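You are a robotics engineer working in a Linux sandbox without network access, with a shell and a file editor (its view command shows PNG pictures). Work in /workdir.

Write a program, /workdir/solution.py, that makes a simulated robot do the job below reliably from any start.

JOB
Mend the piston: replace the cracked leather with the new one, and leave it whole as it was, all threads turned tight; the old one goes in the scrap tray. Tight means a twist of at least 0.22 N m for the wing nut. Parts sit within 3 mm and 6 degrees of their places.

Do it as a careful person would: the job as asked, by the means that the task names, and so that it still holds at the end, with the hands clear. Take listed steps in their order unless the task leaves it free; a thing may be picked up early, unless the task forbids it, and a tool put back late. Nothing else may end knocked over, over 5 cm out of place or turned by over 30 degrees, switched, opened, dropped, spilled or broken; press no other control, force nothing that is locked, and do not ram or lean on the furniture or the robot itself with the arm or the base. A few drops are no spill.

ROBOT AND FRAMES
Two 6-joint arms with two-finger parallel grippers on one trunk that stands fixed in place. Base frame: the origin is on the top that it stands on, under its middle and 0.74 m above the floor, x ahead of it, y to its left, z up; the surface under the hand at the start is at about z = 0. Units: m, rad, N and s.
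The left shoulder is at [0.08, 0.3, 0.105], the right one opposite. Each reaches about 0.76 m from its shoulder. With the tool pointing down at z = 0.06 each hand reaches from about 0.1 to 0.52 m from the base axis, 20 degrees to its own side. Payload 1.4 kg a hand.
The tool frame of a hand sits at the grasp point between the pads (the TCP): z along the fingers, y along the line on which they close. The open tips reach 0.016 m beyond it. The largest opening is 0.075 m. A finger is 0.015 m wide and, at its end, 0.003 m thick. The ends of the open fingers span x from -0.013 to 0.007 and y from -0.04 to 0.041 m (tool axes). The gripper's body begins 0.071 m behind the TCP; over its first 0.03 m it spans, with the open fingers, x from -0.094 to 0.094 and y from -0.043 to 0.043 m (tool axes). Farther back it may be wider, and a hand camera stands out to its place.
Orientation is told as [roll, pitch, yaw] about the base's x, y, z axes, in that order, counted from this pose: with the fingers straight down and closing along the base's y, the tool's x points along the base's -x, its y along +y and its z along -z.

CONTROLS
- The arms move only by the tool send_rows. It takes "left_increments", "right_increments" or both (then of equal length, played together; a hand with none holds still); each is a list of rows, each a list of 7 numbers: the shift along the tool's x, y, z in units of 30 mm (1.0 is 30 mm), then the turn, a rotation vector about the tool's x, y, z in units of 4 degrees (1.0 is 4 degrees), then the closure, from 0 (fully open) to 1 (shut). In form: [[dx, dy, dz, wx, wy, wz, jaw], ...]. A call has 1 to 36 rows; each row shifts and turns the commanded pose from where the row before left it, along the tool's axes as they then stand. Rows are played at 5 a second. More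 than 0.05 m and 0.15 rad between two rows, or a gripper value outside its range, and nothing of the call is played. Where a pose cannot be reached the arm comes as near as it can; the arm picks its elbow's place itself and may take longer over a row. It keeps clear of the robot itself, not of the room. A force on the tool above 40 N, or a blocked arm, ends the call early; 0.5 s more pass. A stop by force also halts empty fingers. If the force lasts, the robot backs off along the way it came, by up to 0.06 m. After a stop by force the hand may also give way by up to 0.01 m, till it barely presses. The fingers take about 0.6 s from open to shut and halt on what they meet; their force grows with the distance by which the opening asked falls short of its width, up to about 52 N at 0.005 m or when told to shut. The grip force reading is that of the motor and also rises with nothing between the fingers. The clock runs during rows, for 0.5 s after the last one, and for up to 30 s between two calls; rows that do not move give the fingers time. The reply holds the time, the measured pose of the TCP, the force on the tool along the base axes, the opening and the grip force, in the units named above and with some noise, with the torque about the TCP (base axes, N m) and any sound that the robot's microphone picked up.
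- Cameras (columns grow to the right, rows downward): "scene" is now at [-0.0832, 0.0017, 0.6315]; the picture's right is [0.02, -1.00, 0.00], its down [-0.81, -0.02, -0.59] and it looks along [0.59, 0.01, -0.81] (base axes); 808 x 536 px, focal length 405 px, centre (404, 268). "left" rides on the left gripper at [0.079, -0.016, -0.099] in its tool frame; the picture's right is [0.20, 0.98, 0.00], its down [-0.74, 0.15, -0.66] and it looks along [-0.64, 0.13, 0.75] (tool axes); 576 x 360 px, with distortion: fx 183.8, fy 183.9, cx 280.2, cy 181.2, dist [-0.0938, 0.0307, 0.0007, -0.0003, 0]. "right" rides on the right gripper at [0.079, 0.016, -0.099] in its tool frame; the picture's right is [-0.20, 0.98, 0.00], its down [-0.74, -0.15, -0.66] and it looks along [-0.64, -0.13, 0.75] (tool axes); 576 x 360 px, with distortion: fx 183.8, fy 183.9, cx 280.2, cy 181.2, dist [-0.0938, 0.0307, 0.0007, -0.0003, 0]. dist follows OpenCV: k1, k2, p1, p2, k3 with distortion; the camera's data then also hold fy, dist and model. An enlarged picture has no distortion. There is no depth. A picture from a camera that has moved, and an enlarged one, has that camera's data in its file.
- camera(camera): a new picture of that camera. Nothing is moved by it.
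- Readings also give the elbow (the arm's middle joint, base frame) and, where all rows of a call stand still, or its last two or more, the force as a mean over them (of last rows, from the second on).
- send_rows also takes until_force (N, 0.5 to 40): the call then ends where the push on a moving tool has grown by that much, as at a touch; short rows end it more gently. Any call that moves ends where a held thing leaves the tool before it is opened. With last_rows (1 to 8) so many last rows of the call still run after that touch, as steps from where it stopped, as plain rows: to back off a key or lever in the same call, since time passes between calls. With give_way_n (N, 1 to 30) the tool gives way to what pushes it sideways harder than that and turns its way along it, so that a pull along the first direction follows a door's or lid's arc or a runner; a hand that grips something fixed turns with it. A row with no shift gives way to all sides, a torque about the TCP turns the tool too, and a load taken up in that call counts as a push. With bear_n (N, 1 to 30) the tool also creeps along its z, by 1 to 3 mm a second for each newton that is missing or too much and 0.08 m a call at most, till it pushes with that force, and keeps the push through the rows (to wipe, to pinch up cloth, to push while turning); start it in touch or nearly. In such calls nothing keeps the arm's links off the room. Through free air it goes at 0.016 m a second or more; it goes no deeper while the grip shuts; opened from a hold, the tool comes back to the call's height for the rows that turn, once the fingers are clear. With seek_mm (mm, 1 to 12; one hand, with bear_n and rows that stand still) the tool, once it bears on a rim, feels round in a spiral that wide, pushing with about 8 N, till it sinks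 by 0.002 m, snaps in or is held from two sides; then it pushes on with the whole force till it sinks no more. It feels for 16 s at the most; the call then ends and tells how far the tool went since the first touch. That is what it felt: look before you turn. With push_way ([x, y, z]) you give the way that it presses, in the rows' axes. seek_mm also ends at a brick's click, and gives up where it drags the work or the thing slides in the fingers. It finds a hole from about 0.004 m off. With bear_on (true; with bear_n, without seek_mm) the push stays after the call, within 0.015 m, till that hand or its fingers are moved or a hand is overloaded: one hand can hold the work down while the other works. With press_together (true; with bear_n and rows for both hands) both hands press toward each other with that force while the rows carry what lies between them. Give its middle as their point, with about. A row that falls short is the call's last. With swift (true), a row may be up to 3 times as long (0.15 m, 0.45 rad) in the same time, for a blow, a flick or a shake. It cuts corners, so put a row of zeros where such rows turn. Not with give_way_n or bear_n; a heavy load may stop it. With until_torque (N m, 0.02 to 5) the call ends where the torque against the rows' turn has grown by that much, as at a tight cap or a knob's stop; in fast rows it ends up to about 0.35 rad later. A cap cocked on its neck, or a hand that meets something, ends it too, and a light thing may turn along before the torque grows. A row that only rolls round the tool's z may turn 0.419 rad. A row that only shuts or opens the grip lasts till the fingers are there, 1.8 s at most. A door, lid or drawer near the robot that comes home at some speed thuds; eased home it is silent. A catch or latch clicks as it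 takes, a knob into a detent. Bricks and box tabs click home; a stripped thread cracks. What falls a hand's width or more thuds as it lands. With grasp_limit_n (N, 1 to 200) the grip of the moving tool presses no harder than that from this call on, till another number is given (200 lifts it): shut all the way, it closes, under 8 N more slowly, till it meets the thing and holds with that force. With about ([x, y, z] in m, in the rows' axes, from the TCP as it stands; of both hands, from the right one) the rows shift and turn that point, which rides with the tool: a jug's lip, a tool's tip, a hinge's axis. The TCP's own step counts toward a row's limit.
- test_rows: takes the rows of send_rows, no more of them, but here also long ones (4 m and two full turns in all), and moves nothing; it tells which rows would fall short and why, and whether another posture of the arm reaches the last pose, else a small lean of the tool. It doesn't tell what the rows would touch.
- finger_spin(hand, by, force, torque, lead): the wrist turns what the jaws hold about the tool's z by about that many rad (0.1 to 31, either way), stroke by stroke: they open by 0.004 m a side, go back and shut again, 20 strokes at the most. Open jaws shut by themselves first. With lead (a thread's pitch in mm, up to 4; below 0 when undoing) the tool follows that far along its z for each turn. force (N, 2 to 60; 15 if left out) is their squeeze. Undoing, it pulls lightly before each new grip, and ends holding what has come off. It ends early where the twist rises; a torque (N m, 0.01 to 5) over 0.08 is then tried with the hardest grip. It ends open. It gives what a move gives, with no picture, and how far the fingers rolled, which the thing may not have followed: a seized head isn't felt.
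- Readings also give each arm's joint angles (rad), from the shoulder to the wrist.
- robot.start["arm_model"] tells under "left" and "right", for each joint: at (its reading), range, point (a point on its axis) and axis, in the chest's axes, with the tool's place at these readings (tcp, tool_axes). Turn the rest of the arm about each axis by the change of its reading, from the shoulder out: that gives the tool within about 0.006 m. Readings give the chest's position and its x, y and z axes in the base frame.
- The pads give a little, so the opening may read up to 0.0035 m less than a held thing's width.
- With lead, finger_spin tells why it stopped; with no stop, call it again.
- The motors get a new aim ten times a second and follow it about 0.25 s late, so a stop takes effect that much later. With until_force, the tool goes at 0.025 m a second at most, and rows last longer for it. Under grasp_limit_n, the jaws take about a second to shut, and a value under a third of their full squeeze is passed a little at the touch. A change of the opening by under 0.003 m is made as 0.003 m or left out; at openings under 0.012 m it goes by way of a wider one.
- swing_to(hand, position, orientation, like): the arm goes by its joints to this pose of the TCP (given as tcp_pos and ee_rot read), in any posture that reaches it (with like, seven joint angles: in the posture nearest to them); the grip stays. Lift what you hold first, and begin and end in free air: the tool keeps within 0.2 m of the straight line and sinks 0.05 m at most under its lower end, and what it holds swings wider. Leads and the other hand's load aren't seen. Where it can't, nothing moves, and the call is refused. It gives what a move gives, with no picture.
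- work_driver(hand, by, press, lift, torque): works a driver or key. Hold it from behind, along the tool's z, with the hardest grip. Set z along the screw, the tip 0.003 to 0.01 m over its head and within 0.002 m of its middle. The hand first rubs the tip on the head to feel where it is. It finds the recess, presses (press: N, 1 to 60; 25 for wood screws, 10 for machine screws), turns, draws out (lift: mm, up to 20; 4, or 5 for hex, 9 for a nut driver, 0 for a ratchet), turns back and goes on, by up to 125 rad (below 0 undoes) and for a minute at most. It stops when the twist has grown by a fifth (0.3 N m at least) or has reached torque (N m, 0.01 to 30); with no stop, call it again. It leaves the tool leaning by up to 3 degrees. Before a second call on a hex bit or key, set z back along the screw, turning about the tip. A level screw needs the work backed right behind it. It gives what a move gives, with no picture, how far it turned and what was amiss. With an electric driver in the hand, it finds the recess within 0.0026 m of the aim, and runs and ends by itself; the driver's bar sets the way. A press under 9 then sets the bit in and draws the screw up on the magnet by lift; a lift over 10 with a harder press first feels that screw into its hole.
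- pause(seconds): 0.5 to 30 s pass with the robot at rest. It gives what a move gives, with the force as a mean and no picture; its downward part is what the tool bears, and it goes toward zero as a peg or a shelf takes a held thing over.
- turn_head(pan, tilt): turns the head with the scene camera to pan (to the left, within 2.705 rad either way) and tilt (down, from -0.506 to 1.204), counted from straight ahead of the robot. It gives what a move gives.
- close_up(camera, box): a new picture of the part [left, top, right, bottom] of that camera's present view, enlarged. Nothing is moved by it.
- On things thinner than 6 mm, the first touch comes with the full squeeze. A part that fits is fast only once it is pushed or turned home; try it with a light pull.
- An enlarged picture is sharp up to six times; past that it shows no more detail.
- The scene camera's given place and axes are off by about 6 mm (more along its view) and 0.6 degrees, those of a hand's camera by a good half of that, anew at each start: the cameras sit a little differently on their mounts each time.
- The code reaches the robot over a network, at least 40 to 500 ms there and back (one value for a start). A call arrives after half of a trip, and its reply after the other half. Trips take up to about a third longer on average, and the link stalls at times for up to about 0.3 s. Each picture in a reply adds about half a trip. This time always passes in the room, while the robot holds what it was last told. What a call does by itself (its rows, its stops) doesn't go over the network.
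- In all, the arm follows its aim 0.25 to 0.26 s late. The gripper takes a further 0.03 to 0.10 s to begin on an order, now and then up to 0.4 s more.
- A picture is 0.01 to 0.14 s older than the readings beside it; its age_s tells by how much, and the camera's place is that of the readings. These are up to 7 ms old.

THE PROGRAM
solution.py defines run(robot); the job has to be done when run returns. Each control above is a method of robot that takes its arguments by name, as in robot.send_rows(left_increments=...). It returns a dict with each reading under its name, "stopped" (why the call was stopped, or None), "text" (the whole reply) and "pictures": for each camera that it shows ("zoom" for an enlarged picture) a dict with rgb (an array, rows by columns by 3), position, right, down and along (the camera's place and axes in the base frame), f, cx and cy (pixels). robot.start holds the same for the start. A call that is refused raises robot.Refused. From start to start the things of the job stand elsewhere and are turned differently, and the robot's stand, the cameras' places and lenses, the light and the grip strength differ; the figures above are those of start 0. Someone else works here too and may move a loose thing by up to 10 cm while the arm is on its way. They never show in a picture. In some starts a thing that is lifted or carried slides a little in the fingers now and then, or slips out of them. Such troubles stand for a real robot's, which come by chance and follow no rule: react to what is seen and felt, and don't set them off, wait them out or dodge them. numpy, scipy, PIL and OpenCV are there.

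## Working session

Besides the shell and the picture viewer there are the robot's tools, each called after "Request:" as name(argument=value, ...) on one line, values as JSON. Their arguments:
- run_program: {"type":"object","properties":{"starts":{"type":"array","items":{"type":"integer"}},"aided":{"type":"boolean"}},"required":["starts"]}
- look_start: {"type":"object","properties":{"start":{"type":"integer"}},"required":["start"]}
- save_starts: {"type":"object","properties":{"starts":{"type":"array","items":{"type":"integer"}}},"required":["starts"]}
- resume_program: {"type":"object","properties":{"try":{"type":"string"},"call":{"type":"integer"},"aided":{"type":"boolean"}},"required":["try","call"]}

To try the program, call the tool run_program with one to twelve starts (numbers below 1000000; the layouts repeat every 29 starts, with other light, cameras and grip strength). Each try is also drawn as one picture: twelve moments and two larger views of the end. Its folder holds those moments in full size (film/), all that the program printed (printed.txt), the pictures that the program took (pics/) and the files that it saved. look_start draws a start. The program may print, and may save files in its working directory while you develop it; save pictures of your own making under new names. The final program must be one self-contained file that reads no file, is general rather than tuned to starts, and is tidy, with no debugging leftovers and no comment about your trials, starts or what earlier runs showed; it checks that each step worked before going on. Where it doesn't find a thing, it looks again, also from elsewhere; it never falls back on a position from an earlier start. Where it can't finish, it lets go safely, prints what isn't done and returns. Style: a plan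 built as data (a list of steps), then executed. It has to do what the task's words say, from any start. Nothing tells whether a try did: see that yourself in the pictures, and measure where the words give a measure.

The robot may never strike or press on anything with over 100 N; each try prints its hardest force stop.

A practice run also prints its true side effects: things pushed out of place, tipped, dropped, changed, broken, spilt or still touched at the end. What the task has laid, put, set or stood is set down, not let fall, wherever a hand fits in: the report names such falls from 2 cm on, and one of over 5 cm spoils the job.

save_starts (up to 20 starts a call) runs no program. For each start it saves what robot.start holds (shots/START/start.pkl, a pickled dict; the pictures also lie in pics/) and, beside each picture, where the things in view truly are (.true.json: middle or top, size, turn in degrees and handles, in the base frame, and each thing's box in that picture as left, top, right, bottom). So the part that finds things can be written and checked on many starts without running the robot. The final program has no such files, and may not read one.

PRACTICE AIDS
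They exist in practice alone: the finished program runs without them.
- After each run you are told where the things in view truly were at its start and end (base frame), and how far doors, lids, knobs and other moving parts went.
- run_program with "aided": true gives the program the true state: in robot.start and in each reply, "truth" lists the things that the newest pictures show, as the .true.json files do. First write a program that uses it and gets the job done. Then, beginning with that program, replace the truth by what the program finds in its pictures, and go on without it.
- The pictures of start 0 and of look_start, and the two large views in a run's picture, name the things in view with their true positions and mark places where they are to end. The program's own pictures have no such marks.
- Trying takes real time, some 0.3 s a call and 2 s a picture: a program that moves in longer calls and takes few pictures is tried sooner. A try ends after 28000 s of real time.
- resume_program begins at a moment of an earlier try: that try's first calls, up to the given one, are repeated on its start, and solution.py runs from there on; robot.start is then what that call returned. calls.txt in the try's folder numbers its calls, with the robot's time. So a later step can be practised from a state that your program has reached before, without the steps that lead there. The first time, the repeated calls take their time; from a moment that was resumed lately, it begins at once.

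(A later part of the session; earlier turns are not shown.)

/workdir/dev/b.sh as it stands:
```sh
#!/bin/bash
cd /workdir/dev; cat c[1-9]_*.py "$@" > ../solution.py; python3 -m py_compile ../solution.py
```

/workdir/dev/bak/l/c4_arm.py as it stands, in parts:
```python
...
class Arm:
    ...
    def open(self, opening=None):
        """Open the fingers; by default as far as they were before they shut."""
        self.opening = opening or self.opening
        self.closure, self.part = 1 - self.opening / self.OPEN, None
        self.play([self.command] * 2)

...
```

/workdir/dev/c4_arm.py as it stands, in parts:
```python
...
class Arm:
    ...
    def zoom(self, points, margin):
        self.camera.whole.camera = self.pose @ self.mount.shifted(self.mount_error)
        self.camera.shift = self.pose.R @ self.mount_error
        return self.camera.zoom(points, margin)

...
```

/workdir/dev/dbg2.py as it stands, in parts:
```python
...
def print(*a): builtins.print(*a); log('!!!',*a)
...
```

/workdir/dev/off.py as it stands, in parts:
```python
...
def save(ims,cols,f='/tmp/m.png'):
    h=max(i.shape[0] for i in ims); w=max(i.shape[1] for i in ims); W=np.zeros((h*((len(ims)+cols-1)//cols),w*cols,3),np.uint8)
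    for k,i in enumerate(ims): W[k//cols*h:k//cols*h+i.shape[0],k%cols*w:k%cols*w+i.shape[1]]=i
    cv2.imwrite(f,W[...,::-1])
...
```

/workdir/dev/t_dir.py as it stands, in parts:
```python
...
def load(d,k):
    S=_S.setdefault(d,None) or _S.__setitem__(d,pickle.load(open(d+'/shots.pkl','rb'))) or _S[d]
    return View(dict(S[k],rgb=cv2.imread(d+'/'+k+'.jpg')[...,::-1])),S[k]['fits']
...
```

Request:
run_program(starts=[240,241,242,243,244,245,246,247,248,249,250,251])

```text
start 240: the program ran to its end; ended at 1320 s after 731 calls; force stops 1, the hardest at 40 N; side effects: none; picture: runs/061_start240/film.png
truly, at the start (base frame, m): new leather middle [0.165, 0.041, 0.008], turned -149.0 degrees; brass valve seat middle [0.29, 0.15, 0.084], turned -90.0 degrees; red valve disc middle [0.29, 0.15, 0.104], turned -90.0 degrees; iron valve weight middle [0.29, 0.15, 0.119], turned -90.0 degrees; steel collar middle [0.29, 0.15, 0.136], turned -90.0 degrees; wing nut middle [0.29, 0.15, 0.154], turned -90.0 degrees; cracked leather middle [0.29, 0.15, 0.073], turned -90.0 degrees; scrap top [0.37, -0.1, 0.004], turned -90.0 degrees; scrap tray middle [0.37, -0.1, 0.012], turned -90.0 degrees; piston leaflet middle [0.615, 0.194, 0.133], turned -92.0 degrees; seedling pot middle [0.65, -0.44, 0.043], turned 0.0 degrees
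truly, at the end (base frame, m): new leather middle [0.291, 0.15, 0.074], turned -117.0 degrees; brass valve seat middle [0.29, 0.149, 0.085], turned -86.0 degrees; red valve disc middle [0.291, 0.15, 0.104], turned -60.0 degrees; iron valve weight middle [0.291, 0.149, 0.119], turned -89.0 degrees; steel collar middle [0.291, 0.15, 0.136], turned -74.0 degrees; wing nut middle [0.29, 0.15, 0.154], turned 70.0 degrees; cracked leather middle [0.367, -0.1, 0.012], turned 86.0 degrees; scrap top [0.37, -0.1, 0.004], turned -90.0 degrees; scrap tray middle [0.37, -0.1, 0.012], turned -90.0 degrees; piston leaflet middle [0.615, 0.194, 0.133], turned -92.0 degrees; seedling pot middle [0.65, -0.44, 0.043], turned 0.0 degrees
While trying to fit the valve weight: stopped in row 1 (left hand): the force on the tool passed its limit at 40 N (the readings are from after the stop); the commanded pose is now the measured one.
While trying to start the wing nut on its thread: the wing nut is not where it was expected.
The piston is mended.

start 241: the program ran to its end; ended at 1424 s after 693 calls; force stops 0; side effects: none; picture: runs/061_start241/film.png
truly, at the start (base frame, m): new leather middle [0.353, 0.078, 0.008], turned 41.0 degrees; brass valve seat middle [0.29, 0.15, 0.084], turned -90.0 degrees; red valve disc middle [0.29, 0.15, 0.104], turned -90.0 degrees; iron valve weight middle [0.29, 0.15, 0.119], turned -90.0 degrees; wing nut middle [0.29, 0.15, 0.154], turned -90.0 degrees; cracked leather middle [0.29, 0.15, 0.073], turned -90.0 degrees; scrap top [0.37, -0.1, 0.004], turned -90.0 degrees; piston leaflet middle [0.57, 0.152, 0.133], turned -91.0 degrees; scrap tray middle [0.37, -0.1, 0.012], turned -90.0 degrees; seedling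 pot middle [0.65, -0.44, 0.043], turned 0.0 degrees
truly, at the end (base frame, m): new leather middle [0.291, 0.15, 0.074], turned 115.0 degrees; brass valve seat middle [0.29, 0.15, 0.085], turned -1.0 degrees; red valve disc middle [0.29, 0.15, 0.104], turned -91.0 degrees; iron valve weight middle [0.29, 0.149, 0.119], turned -92.0 degrees; steel collar middle [0.29, 0.15, 0.136], turned -46.0 degrees; wing nut middle [0.29, 0.15, 0.154], turned -96.0 degrees; cracked leather middle [0.374, -0.099, 0.012], turned 64.0 degrees; scrap top [0.37, -0.1, 0.004], turned -90.0 degrees; scrap tray middle [0.37, -0.1, 0.012], turned -90.0 degrees; piston leaflet middle [0.57, 0.152, 0.133], turned -91.0 degrees; seedling pot middle [0.65, -0.44, 0.043], turned 0.0 degrees
The piston is mended.

start 242: the program ran to its end; ended at 1358 s after 758 calls; force stops 0; side effects: none; picture: runs/061_start242/film.png
truly, at the start (base frame, m): new leather middle [0.195, -0.076, 0.008], turned 11.0 degrees; brass valve seat middle [0.29, 0.15, 0.084], turned -90.0 degrees; red valve disc middle [0.29, 0.15, 0.104], turned -90.0 degrees; iron valve weight middle [0.29, 0.15, 0.119], turned -90.0 degrees; steel collar middle [0.29, 0.15, 0.136], turned -90.0 degrees; wing nut middle [0.29, 0.15, 0.154], turned -90.0 degrees; cracked leather middle [0.29, 0.15, 0.073], turned -90.0 degrees; scrap top [0.37, -0.1, 0.004], turned -90.0 degrees; piston leaflet middle [0.557, 0.168, 0.133], turned -91.0 degrees; scrap tray middle [0.37, -0.1, 0.012], turned -90.0 degrees; seedling pot middle [0.65, -0.44, 0.043], turned 0.0 degrees
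truly, at the end (base frame, m): 
While trying to fit the valve seat: the valve seat is not where it was expected.
While trying to fit the valve seat: the arm fell short.
While trying to fit the valve seat: the arm fell short.
The piston is mended.

start 243: the program ran to its end; ended at 1437 s after 720 calls; force stops 0; side effects: none; picture: runs/061_start243/film.png
truly, at the start (base frame, m): new leather middle [0.318, 0.02, 0.008], turned 89.0 degrees; brass valve seat middle [0.29, 0.15, 0.084], turned -90.0 degrees; red valve disc middle [0.29, 0.15, 0.104], turned -90.0 degrees; iron valve weight middle [0.29, 0.15, 0.119], turned -90.0 degrees; steel collar middle [0.29, 0.15, 0.136], turned -90.0 degrees; wing nut middle [0.29, 0.15, 0.154], turned -90.0 degrees; cracked leather middle [0.29, 0.15, 0.073], turned -90.0 degrees; scrap top [0.37, -0.1, 0.004], turned -90.0 degrees; piston leaflet middle [0.593, 0.223, 0.133], turned -85.0 degrees; scrap tray middle [0.37, -0.1, 0.012], turned -90.0 degrees; seedling pot middle [0.65, -0.44, 0.043], turned 0.0 degrees
truly, at the end (base frame, m): new leather middle [0.289, 0.15, 0.074], turned 167.0 degrees; brass valve seat middle [0.289, 0.149, 0.085], turned -91.0 degrees; red valve disc middle [0.29, 0.149, 0.104], turned -2.0 degrees; iron valve weight middle [0.29, 0.149, 0.119], turned -93.0 degrees; steel collar middle [0.29, 0.149, 0.136], turned -48.0 degrees; wing nut middle [0.29, 0.15, 0.154], turned -111.0 degrees; cracked leather middle [0.372, -0.097, 0.012], turned 57.0 degrees; scrap top [0.37, -0.1, 0.004], turned -90.0 degrees; scrap tray middle [0.37, -0.1, 0.012], turned -90.0 degrees; piston leaflet middle [0.593, 0.223, 0.133], turned -85.0 degrees; seedling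 pot middle [0.65, -0.44, 0.043], turned 0.0 degrees
The piston is mended.

start 244: the program ran to its end; ended at 1290 s after 700 calls; force stops 0; side effects: none; picture: runs/061_start244/film.png
truly, at the start (base frame, m): new leather middle [0.148, 0.178, 0.008], turned -135.0 degrees; brass valve seat middle [0.29, 0.15, 0.084], turned -90.0 degrees; red valve disc middle [0.29, 0.15, 0.104], turned -90.0 degrees; iron valve weight middle [0.29, 0.15, 0.119], turned -90.0 degrees; steel collar middle [0.29, 0.15, 0.136], turned -90.0 degrees; wing nut middle [0.29, 0.15, 0.154], turned -90.0 degrees; cracked leather middle [0.29, 0.15, 0.073], turned -90.0 degrees; scrap top [0.37, -0.1, 0.004], turned -90.0 degrees; piston leaflet middle [0.575, 0.16, 0.133], turned -92.0 degrees; scrap tray middle [0.37, -0.1, 0.012], turned -90.0 degrees; seedling pot middle [0.65, -0.44, 0.043], turned 0.0 degrees
truly, at the end (base frame, m): new leather middle [0.29, 0.15, 0.074], turned -166.0 degrees; brass valve seat middle [0.29, 0.149, 0.085], turned -89.0 degrees; red valve disc middle [0.29, 0.149, 0.104], turned -88.0 degrees; iron valve weight middle [0.29, 0.149, 0.119], turned -89.0 degrees; steel collar middle [0.291, 0.15, 0.136], turned -88.0 degrees; wing nut middle [0.29, 0.15, 0.154], turned -101.0 degrees; cracked leather middle [0.375, -0.099, 0.012], turned 67.0 degrees; scrap top [0.37, -0.1, 0.004], turned -90.0 degrees; scrap tray middle [0.37, -0.1, 0.012], turned -90.0 degrees; piston leaflet middle [0.575, 0.16, 0.133], turned -92.0 degrees; seedling pot middle [0.65, -0.44, 0.043], turned 0.0 degrees
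The piston is mended.

start 245: the program ran to its end; ended at 1229 s after 699 calls; force stops 1, the hardest at 40 N; side effects: none; picture: runs/061_start245/film.png
truly, at the start (base frame, m): new leather middle [0.193, 0.135, 0.008], turned 37.0 degrees; brass valve seat middle [0.29, 0.15, 0.084], turned -90.0 degrees; red valve disc middle [0.29, 0.15, 0.104], turned -90.0 degrees; iron valve weight middle [0.29, 0.15, 0.119], turned -90.0 degrees; steel collar middle [0.29, 0.15, 0.136], turned -90.0 degrees; wing nut middle [0.29, 0.15, 0.154], turned -90.0 degrees; cracked leather middle [0.29, 0.15, 0.073], turned -90.0 degrees; scrap top [0.297, -0.08, 0.004], turned 154.0 degrees; piston leaflet middle [0.572, 0.251, 0.133], turned -85.0 degrees; scrap tray middle [0.297, -0.08, 0.012], turned 154.0 degrees; seedling pot middle [0.65, -0.44, 0.043], turned 0.0 degrees
truly, at the end (base frame, m): new leather middle [0.29, 0.151, 0.074], turned 113.0 degrees; brass valve seat middle [0.291, 0.15, 0.085], turned -91.0 degrees; red valve disc middle [0.291, 0.15, 0.104], turned -99.0 degrees; iron valve weight middle [0.291, 0.15, 0.119], turned -91.0 degrees; steel collar middle [0.291, 0.149, 0.136], turned -90.0 degrees; wing nut middle [0.29, 0.15, 0.154], turned -99.0 degrees; cracked leather middle [0.296, -0.074, 0.012], turned 109.0 degrees; scrap top [0.297, -0.08, 0.004], turned 154.0 degrees; piston leaflet middle [0.572, 0.251, 0.133], turned -85.0 degrees; scrap tray middle [0.297, -0.08, 0.012], turned 154.0 degrees; seedling pot middle [0.65, -0.44, 0.043], turned 0.0 degrees
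While trying to fit the valve weight: stopped in row 1 (left hand): the force on the tool passed its limit at 40 N (the readings are from after the stop); the commanded pose is now the measured one.
The piston is mended.

start 246: the program ran to its end; ended at 1424 s after 678 calls; force stops 0; side effects: none; picture: runs/061_start246/film.png
truly, at the start (base frame, m): new leather middle [0.132, 0.185, 0.008], turned 47.0 degrees; brass valve seat middle [0.29, 0.15, 0.084], turned -90.0 degrees; red valve disc middle [0.29, 0.15, 0.104], turned -90.0 degrees; iron valve weight middle [0.29, 0.15, 0.119], turned -90.0 degrees; steel collar middle [0.29, 0.15, 0.136], turned -90.0 degrees; wing nut middle [0.29, 0.15, 0.154], turned -90.0 degrees; cracked leather middle [0.29, 0.15, 0.073], turned -90.0 degrees; scrap top [0.228, -0.113, 0.004], turned 69.0 degrees; piston leaflet middle [0.586, 0.305, 0.133], turned -100.0 degrees; scrap tray middle [0.228, -0.113, 0.012], turned 69.0 degrees; seedling pot middle [0.65, -0.44, 0.043], turned 0.0 degrees
truly, at the end (base frame, m): 
The piston is mended.

start 247: the program ran to its end; ended at 1216 s after 672 calls; force stops 0; side effects: none; picture: runs/061_start247/film.png
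truly, at the start (base frame, m): new leather middle [0.229, 0.024, 0.008], turned 17.0 degrees; brass valve seat middle [0.29, 0.15, 0.084], turned -90.0 degrees; red valve disc middle [0.29, 0.15, 0.104], turned -90.0 degrees; iron valve weight middle [0.29, 0.15, 0.119], turned -90.0 degrees; steel collar middle [0.29, 0.15, 0.136], turned -90.0 degrees; wing nut middle [0.29, 0.15, 0.154], turned -90.0 degrees; cracked leather middle [0.29, 0.15, 0.073], turned -90.0 degrees; scrap top [0.37, -0.1, 0.004], turned -90.0 degrees; piston leaflet middle [0.495, 0.314, 0.133], turned -73.0 degrees; scrap tray middle [0.37, -0.1, 0.012], turned -90.0 degrees; seedling pot middle [0.65, -0.44, 0.043], turned 0.0 degrees
truly, at the end (base frame, m): new leather middle [0.291, 0.15, 0.074], turned -41.0 degrees; brass valve seat middle [0.29, 0.151, 0.085], turned -92.0 degrees; red valve disc middle [0.291, 0.15, 0.104], turned -91.0 degrees; iron valve weight middle [0.291, 0.15, 0.119], turned -3.0 degrees; steel collar middle [0.291, 0.15, 0.136], turned -2.0 degrees; wing nut middle [0.29, 0.15, 0.154], turned -99.0 degrees; cracked leather middle [0.366, -0.098, 0.012], turned 56.0 degrees; scrap top [0.37, -0.1, 0.004], turned -90.0 degrees; piston leaflet middle [0.495, 0.314, 0.133], turned -73.0 degrees; scrap tray middle [0.37, -0.1, 0.012], turned -90.0 degrees; seedling pot middle [0.65, -0.44, 0.043], turned 0.0 degrees
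The piston is mended.

start 248: the program ran to its end; ended at 1417 s after 703 calls; force stops 0; side effects: none; picture: runs/061_start248/film.png
truly, at the start (base frame, m): new leather middle [0.167, 0.093, 0.008], turned -110.0 degrees; brass valve seat middle [0.29, 0.15, 0.084], turned -90.0 degrees; red valve disc middle [0.29, 0.15, 0.104], turned -90.0 degrees; iron valve weight middle [0.29, 0.15, 0.119], turned -90.0 degrees; steel collar middle [0.29, 0.15, 0.136], turned -90.0 degrees; wing nut middle [0.29, 0.15, 0.154], turned -90.0 degrees; cracked leather middle [0.29, 0.15, 0.073], turned -90.0 degrees; scrap top [0.283, -0.116, 0.004], turned 62.0 degrees; piston leaflet middle [0.57, 0.251, 0.133], turned -94.0 degrees; scrap tray middle [0.283, -0.116, 0.012], turned 62.0 degrees; seedling pot middle [0.65, -0.44, 0.043], turned 0.0 degrees
truly, at the end (base frame, m): new leather middle [0.291, 0.15, 0.074], turned -24.0 degrees; brass valve seat middle [0.291, 0.15, 0.085], turned -25.0 degrees; red valve disc middle [0.291, 0.15, 0.104], turned -60.0 degrees; iron valve weight middle [0.291, 0.15, 0.119], turned -88.0 degrees; steel collar middle [0.291, 0.15, 0.136], turned -14.0 degrees; wing nut middle [0.29, 0.15, 0.154], turned -95.0 degrees; cracked leather middle [0.282, -0.115, 0.012], turned 44.0 degrees; scrap top [0.283, -0.116, 0.004], turned 62.0 degrees; scrap tray middle [0.283, -0.116, 0.012], turned 62.0 degrees; piston leaflet middle [0.57, 0.251, 0.133], turned -94.0 degrees; seedling pot middle [0.65, -0.44, 0.043], turned 0.0 degrees
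The piston is mended.

start 249: the program ran to its end; ended at 1291 s after 688 calls; force stops 0; side effects: none; picture: runs/061_start249/film.png
truly, at the start (base frame, m): new leather middle [0.309, 0.077, 0.008], turned 80.0 degrees; brass valve seat middle [0.19, 0.15, 0.084], turned -90.0 degrees; red valve disc middle [0.19, 0.15, 0.104], turned -90.0 degrees; iron valve weight middle [0.19, 0.15, 0.119], turned -90.0 degrees; steel collar middle [0.19, 0.15, 0.136], turned -90.0 degrees; wing nut middle [0.19, 0.15, 0.154], turned -90.0 degrees; cracked leather middle [0.19, 0.15, 0.073], turned -90.0 degrees; scrap top [0.27, -0.1, 0.004], turned -90.0 degrees; piston leaflet middle [0.509, 0.223, 0.133], turned -87.0 degrees; seedling pot middle [0.55, -0.44, 0.043], turned 0.0 degrees; scrap tray middle [0.27, -0.1, 0.012], turned -90.0 degrees
truly, at the end (base frame, m): 
While trying to set the valve seat aside: the valve seat slipped from the fingers.
The piston is mended.

start 250: the program ran to its end; ended at 1357 s after 694 calls; force stops 0; side effects: none; picture: runs/061_start250/film.png
truly, at the start (base frame, m): new leather middle [0.102, 0.046, 0.008], turned -42.0 degrees; brass valve seat middle [0.29, 0.15, 0.084], turned -90.0 degrees; red valve disc middle [0.29, 0.15, 0.104], turned -90.0 degrees; iron valve weight middle [0.29, 0.15, 0.119], turned -90.0 degrees; steel collar middle [0.29, 0.15, 0.136], turned -90.0 degrees; wing nut middle [0.29, 0.15, 0.154], turned -90.0 degrees; cracked leather middle [0.29, 0.15, 0.073], turned -90.0 degrees; scrap top [0.37, -0.1, 0.004], turned -90.0 degrees; piston leaflet middle [0.497, 0.32, 0.133], turned -100.0 degrees; scrap tray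 middle [0.37, -0.1, 0.012], turned -90.0 degrees; seedling pot middle [0.65, -0.44, 0.043], turned 0.0 degrees
truly, at the end (base frame, m): new leather middle [0.29, 0.15, 0.074], turned 62.0 degrees; brass valve seat middle [0.29, 0.151, 0.085], turned 0.0 degrees; red valve disc middle [0.29, 0.15, 0.104], turned 0.0 degrees; iron valve weight middle [0.29, 0.149, 0.119], turned -104.0 degrees; steel collar middle [0.29, 0.149, 0.136], turned -88.0 degrees; wing nut middle [0.29, 0.15, 0.154], turned -97.0 degrees; cracked leather middle [0.372, -0.102, 0.012], turned 61.0 degrees; scrap top [0.37, -0.1, 0.004], turned -90.0 degrees; piston leaflet middle [0.497, 0.32, 0.133], turned -100.0 degrees; scrap tray middle [0.37, -0.1, 0.012], turned -90.0 degrees; seedling pot middle [0.65, -0.44, 0.043], turned 0.0 degrees
The piston is mended.

start 251: the program ran to its end; ended at 1266 s after 692 calls; force stops 0; side effects: none; picture: runs/061_start251/film.png
truly, at the start (base frame, m): new leather middle [0.218, 0.026, 0.008], turned 63.0 degrees; brass valve seat middle [0.29, 0.15, 0.084], turned -90.0 degrees; red valve disc middle [0.29, 0.15, 0.104], turned -90.0 degrees; iron valve weight middle [0.29, 0.15, 0.119], turned -90.0 degrees; steel collar middle [0.29, 0.15, 0.136], turned -90.0 degrees; wing nut middle [0.29, 0.15, 0.154], turned -90.0 degrees; cracked leather middle [0.29, 0.15, 0.073], turned -90.0 degrees; scrap top [0.37, -0.1, 0.004], turned -90.0 degrees; piston leaflet middle [0.613, 0.268, 0.133], turned -89.0 degrees; scrap tray middle [0.37, -0.1, 0.012], turned -90.0 degrees; seedling pot middle [0.65, -0.44, 0.043], turned 0.0 degrees
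truly, at the end (base frame, m): 
While trying to fit the valve seat: the valve seat is not where it was expected.
The piston is mended.
```

```bash
cd /workdir/runs; ls 061_start242 061_start242/film; python3 - <<'E'
from PIL import Image, ImageDraw
ims=[]
for s in (242,246,249,251,244,250):
    im=Image.open(f'/workdir/runs/061_start{s}/film.png').convert('RGB').crop((170,700,430,880)).resize((520,360),Image.LANCZOS)
    ImageDraw.Draw(im).text((4,4),str(s),fill=(255,255,0)); ims.append(im)
m=Image.new('RGB',(1560,720))
for k,im in enumerate(ims): m.paste(im,(k%3*520,k//3*360))
m.save('/tmp/m.png')
E
```

```text
061_start242:
calls.txt
film
film.png
pics
printed.txt
solution.py

061_start242/film:
00_0s.png
01_54s.png
02_98s.png
03_151s.png
04_213s.png
05_303s.png
06_471s.png
07_650s.png
08_851s.png
09_997s.png
10_1166s.png
11_1358s.png
```

View /tmp/m.png

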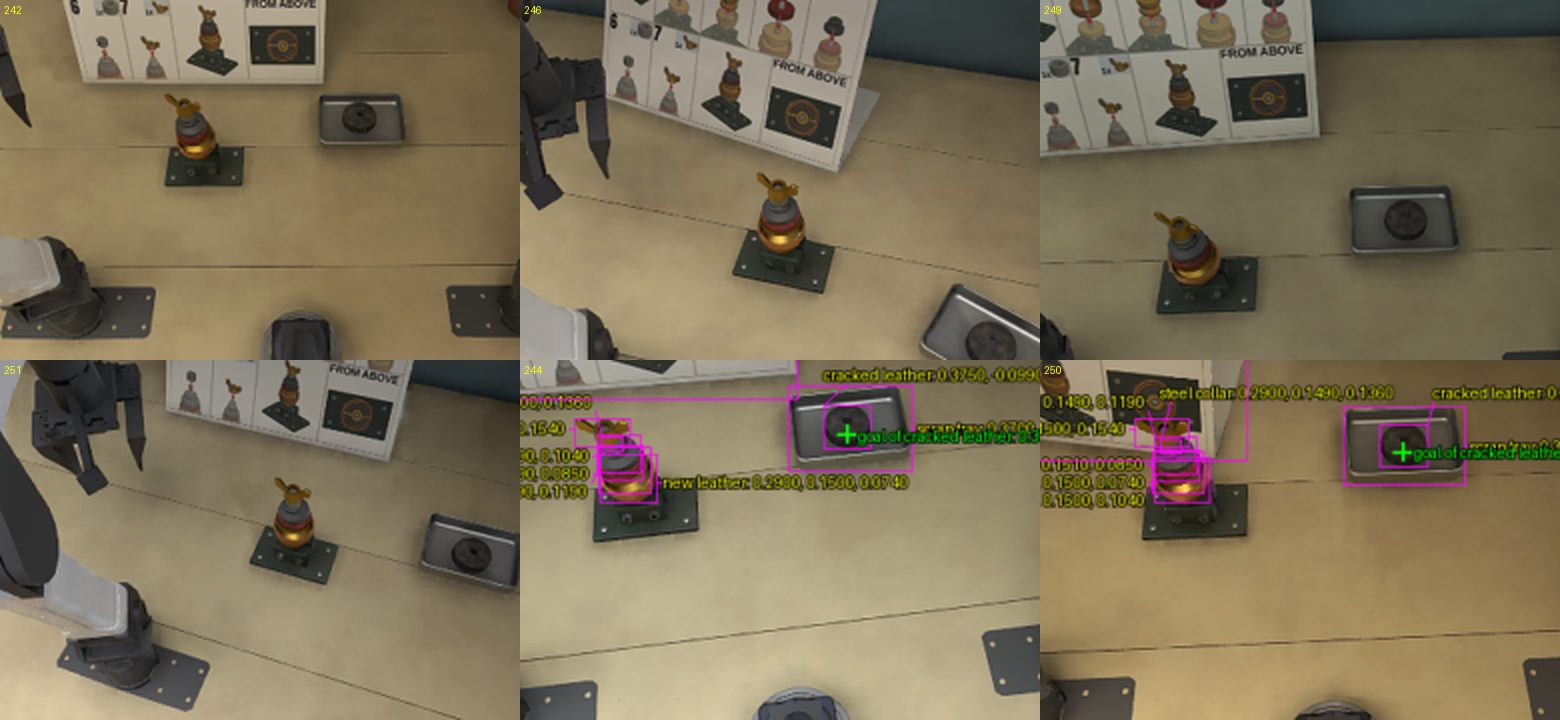

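```bash
cd /workdir/runs; head -5 061_start240/calls.txt | cut -c1-200; grep -n -i "stop\|force" 061_start240/calls.txt | grep -v grasp_limit | head -5 | cut -c1-250; ls 061_start240/pics | wc -l; ls 061_start240/pics | head -4; tail -12 061_start240/calls.txt | cut -c1-200
```

```text
1 9.6 s close_up
2 13.1 s close_up
3 14.1 s close_up
4 15.1 s close_up
5 16.1 s close_up
384
000_left.json
000_left.png
000_right.json
000_right.png
720 1299.1 s send_rows
721 1300.2 s send_rows
722 1301.2 s send_rows
723 1302.2 s send_rows
724 1303.3 s send_rows
725 1304.3 s send_rows
726 1305.7 s send_rows
727 1307.3 s send_rows
728 1312.2 s send_rows
729 1312.3 s close_up
730 1313.3 s close_up
731 1319.7 s send_rows
```

```bash
cd /workdir/runs; for s in 240 245 242; do echo $s; grep -n swing 061_start$s/calls.txt | tr '\n' ';'; echo; done; n=$(grep -n swing 061_start245/calls.txt | head -1 | cut -d: -f1); sed -n "$((n-22)),$((n+3))p" 061_start245/calls.txt | tr '\n' ';'; echo; ls 061_start245/pics | tail -3; cat 061_start245/pics/$(ls 061_start245/pics | grep json | tail -1) | tr -d ' \n' | cut -c1-500
```

```text
240
366:366 705.7 s swing_to;
245
368:368 696.1 s swing_to;
242
225:225 482.5 s swing_to;227:227 490.0 s swing_to;309:309 635.4 s swing_to;317:317 651.7 s swing_to;
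346 666.7 s send_rows;347 666.8 s close_up;348 669.1 s send_rows;349 669.2 s close_up;350 671.3 s send_rows;351 671.4 s close_up;352 672.9 s send_rows;353 674.1 s send_rows;354 676.7 s send_rows;355 678.1 s send_rows;356 678.2 s close_up;357 679.0 s close_up;358 681.6 s send_rows;359 686.4 s send_rows;360 686.5 s close_up;361 688.6 s send_rows;362 688.7 s close_up;363 690.6 s send_rows;364 690.7 s close_up;365 692.5 s send_rows;366 693.7 s send_rows;367 695.3 s send_rows;368 696.1 s swing_to;369 702.3 s send_rows;370 702.4 s close_up;371 704.6 s send_rows;
753_zoom.png
754_zoom.json
754_zoom.png
{"position":[0.1829,0.1887,0.2804],"right":[0.3743,0.9263,-0.0441],"down":[0.4624,-0.1452,0.8747],"along":[0.8037,-0.3478,-0.4827],"f":499.5,"cx":268.9,"cy":407.8,"age_s":0.037}
```

```bash
cd /workdir/runs; n=366; sed -n "$((n-14)),$((n+2))p" 061_start240/calls.txt | tr '\n' ';'; echo; ls 061_start245/pics | grep png | sed -n '85,112p' | tr '\n' ' '; echo; grep close_up 061_start245/calls.txt | awk '$1<=364' | wc -l;  grep close_up 061_start240/calls.txt | awk '$1<=366' | wc -l; ls 061_start245/pics | grep zoom.png | wc -l; grep -c close_up 061_start245/calls.txt
```

```text
352 686.6 s send_rows;353 688.1 s send_rows;354 688.2 s close_up;355 688.8 s close_up;356 691.2 s send_rows;357 696.0 s send_rows;358 696.1 s close_up;359 698.2 s send_rows;360 698.3 s close_up;361 700.2 s send_rows;362 700.3 s close_up;363 702.0 s send_rows;364 703.2 s send_rows;365 704.8 s send_rows;366 705.7 s swing_to;367 711.9 s send_rows;368 712.0 s close_up;
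319_zoom.png 321_zoom.png 323_zoom.png 325_zoom.png 327_zoom.png 329_zoom.png 331_zoom.png 337_zoom.png 338_zoom.png 341_zoom.png 343_zoom.png 345_zoom.png 348_zoom.png 350_zoom.png 353_zoom.png 355_zoom.png 357_zoom.png 359_zoom.png 361_zoom.png 363_zoom.png 365_zoom.png 370_zoom.png 371_zoom.png 374_zoom.png 376_zoom.png 378_zoom.png 382_zoom.png 384_zoom.png 
120
118
172
172
```

```bash
cd /workdir/runs; python3 - <<'E'
import glob,json
from PIL import Image, ImageDraw
ims=[]
for s,n in ((245,120),(240,118)):
    fs=sorted(glob.glob(f'/workdir/runs/061_start{s}/pics/*zoom.png'))
    for f in fs[n-3:n+1]:
        im=Image.open(f).convert('RGB').resize((400,250)); ImageDraw.Draw(im).text((4,4),f'{s} {f[-12:-9]}',fill=(255,255,0)); ims.append(im)
        print(s,f[-12:-9],json.load(open(f[:-3]+'json'))['position'])
m=Image.new('RGB',(1600,500))
for k,im in enumerate(ims): m.paste(im,(k%4*400,k//4*250))
m.save('/tmp/m.png')
E
```

```text
245 406 [0.1272, 0.413, 0.1484]
245 408 [0.129, 0.4121, 0.1159]
245 410 [0.1294, 0.4073, 0.0971]
245 416 [0.2276, 0.2816, 0.1421]
240 403 [0.128, 0.4131, 0.1455]
240 405 [0.1313, 0.4145, 0.1159]
240 407 [0.1314, 0.4106, 0.0996]
240 413 [0.2332, 0.284, 0.1438]
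```

View /tmp/m.png

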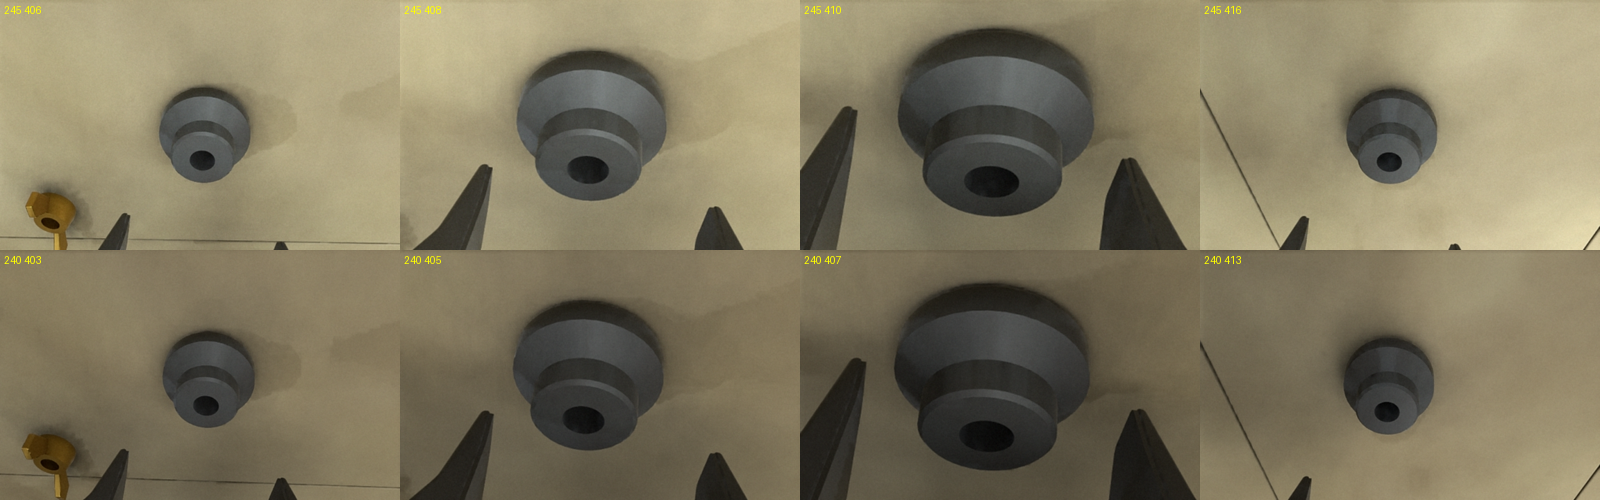

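```bash
cat > /workdir/solution.py <<'E'
from PIL import Image
def run(robot):
    print(robot.start['text'])
    for c in ('scene','right','left'):
        Image.fromarray(robot.camera(camera=c)['pictures'][c]['rgb']).save('v_'+c+'.png')
    robot.turn_head(pan=0.9,tilt=1.0)
    Image.fromarray(robot.camera(camera='scene')['pictures']['scene']['rgb']).save('v_turned.png')
E
```

```text
(no output)
```

Request:
resume_program(try="061_start245", call=365)

```text
start 245: the program ran to its end; ended at 695 s after 5 calls; force stops 1, the hardest at 40 N; side effects: wj valve weight is still touched; picture: runs/062_start245/film.png
truly, at the start (base frame, m): new leather middle [0.193, 0.135, 0.008], turned 37.0 degrees; brass valve seat middle [0.29, 0.15, 0.084], turned -90.0 degrees; red valve disc middle [0.29, 0.15, 0.104], turned -90.0 degrees; iron valve weight middle [0.29, 0.15, 0.119], turned -90.0 degrees; steel collar middle [0.29, 0.15, 0.136], turned -90.0 degrees; wing nut middle [0.29, 0.15, 0.154], turned -90.0 degrees; cracked leather middle [0.29, 0.15, 0.073], turned -90.0 degrees; scrap top [0.297, -0.08, 0.004], turned 154.0 degrees; piston leaflet middle [0.572, 0.251, 0.133], turned -85.0 degrees; scrap tray middle [0.297, -0.08, 0.012], turned 154.0 degrees; seedling pot middle [0.65, -0.44, 0.043], turned 0.0 degrees
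truly, at the end (base frame, m): new leather middle [0.29, 0.151, 0.074], turned 113.0 degrees; brass valve seat middle [0.291, 0.15, 0.085], turned -91.0 degrees; red valve disc middle [0.291, 0.15, 0.104], turned -99.0 degrees; iron valve weight middle [0.245, 0.394, 0.011], turned 16.0 degrees; steel collar middle [0.163, 0.057, 0.006], turned -125.0 degrees; wing nut middle [0.298, 0.301, 0.012], turned 179.0 degrees; cracked leather middle [0.296, -0.074, 0.012], turned 109.0 degrees; scrap top [0.297, -0.08, 0.004], turned 154.0 degrees; scrap tray middle [0.297, -0.08, 0.012], turned 154.0 degrees; piston leaflet middle [0.572, 0.251, 0.133], turned -85.0 degrees
t: 692.5
left_tcp_pos: [0.2417, 0.4009, 0.0356]
left_ee_rot: [0.064, -0.356, -0.29]
left_contact_force: [1.1, 1.6, 2.7]
left_mean force: [-0.55, 0.04, 2.75]
left_wrist_torque: [-0.01, 0.07, 0.02]
left_finger_gap: 0.0269
left_gripper_force: 37.0
left_joint angles: [-0.531, -0.365, 0.0, 2.475, 0.735, 1.358, -0.777]
left_elbow: [-0.0039, 0.2621, 0.3519]
right_tcp_pos: [0.2525, -0.39, 0.1653]
right_ee_rot: [-0.004, -0.283, -0.443]
right_contact_force: [-0.1, 0.5, -0.2]
right_mean force: [0.27, -0.08, -0.24]
right_wrist_torque: [0.0, -0.04, 0.01]
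right_finger_gap: 0.0644
right_gripper_force: 0.0
right_joint angles: [-0.435, -0.305, 0.0, 1.911, 1.253, 1.576, 0.007]
right_elbow: [0.006, -0.2751, 0.3569]
left joints allow a turn about the tool's z of: [1.222, -3.142]
chest position: [0.0, 0.0001, 0.1051]
chest axes: [[1.0, 0.0, 0.0], [0.0, 1.0, 0.0], [0.0, 0.0, 1.0]]
head pan, tilt: [-0.093, 1.114]
stops so far: 1, the hardest at 40 N
stopped in row 1 (left hand): the force on the tool passed its limit at 40 N (the readings are from after the stop); the commanded pose is now the measured one
```

```bash
cd /workdir/dev; ./b.sh; md5sum ../solution.py ../runs/061_start240/solution.py
```

```text
15b7941c03da40ccc13bb4f006d3e659  ../solution.py
15b7941c03da40ccc13bb4f006d3e659  ../runs/061_start240/solution.py
```

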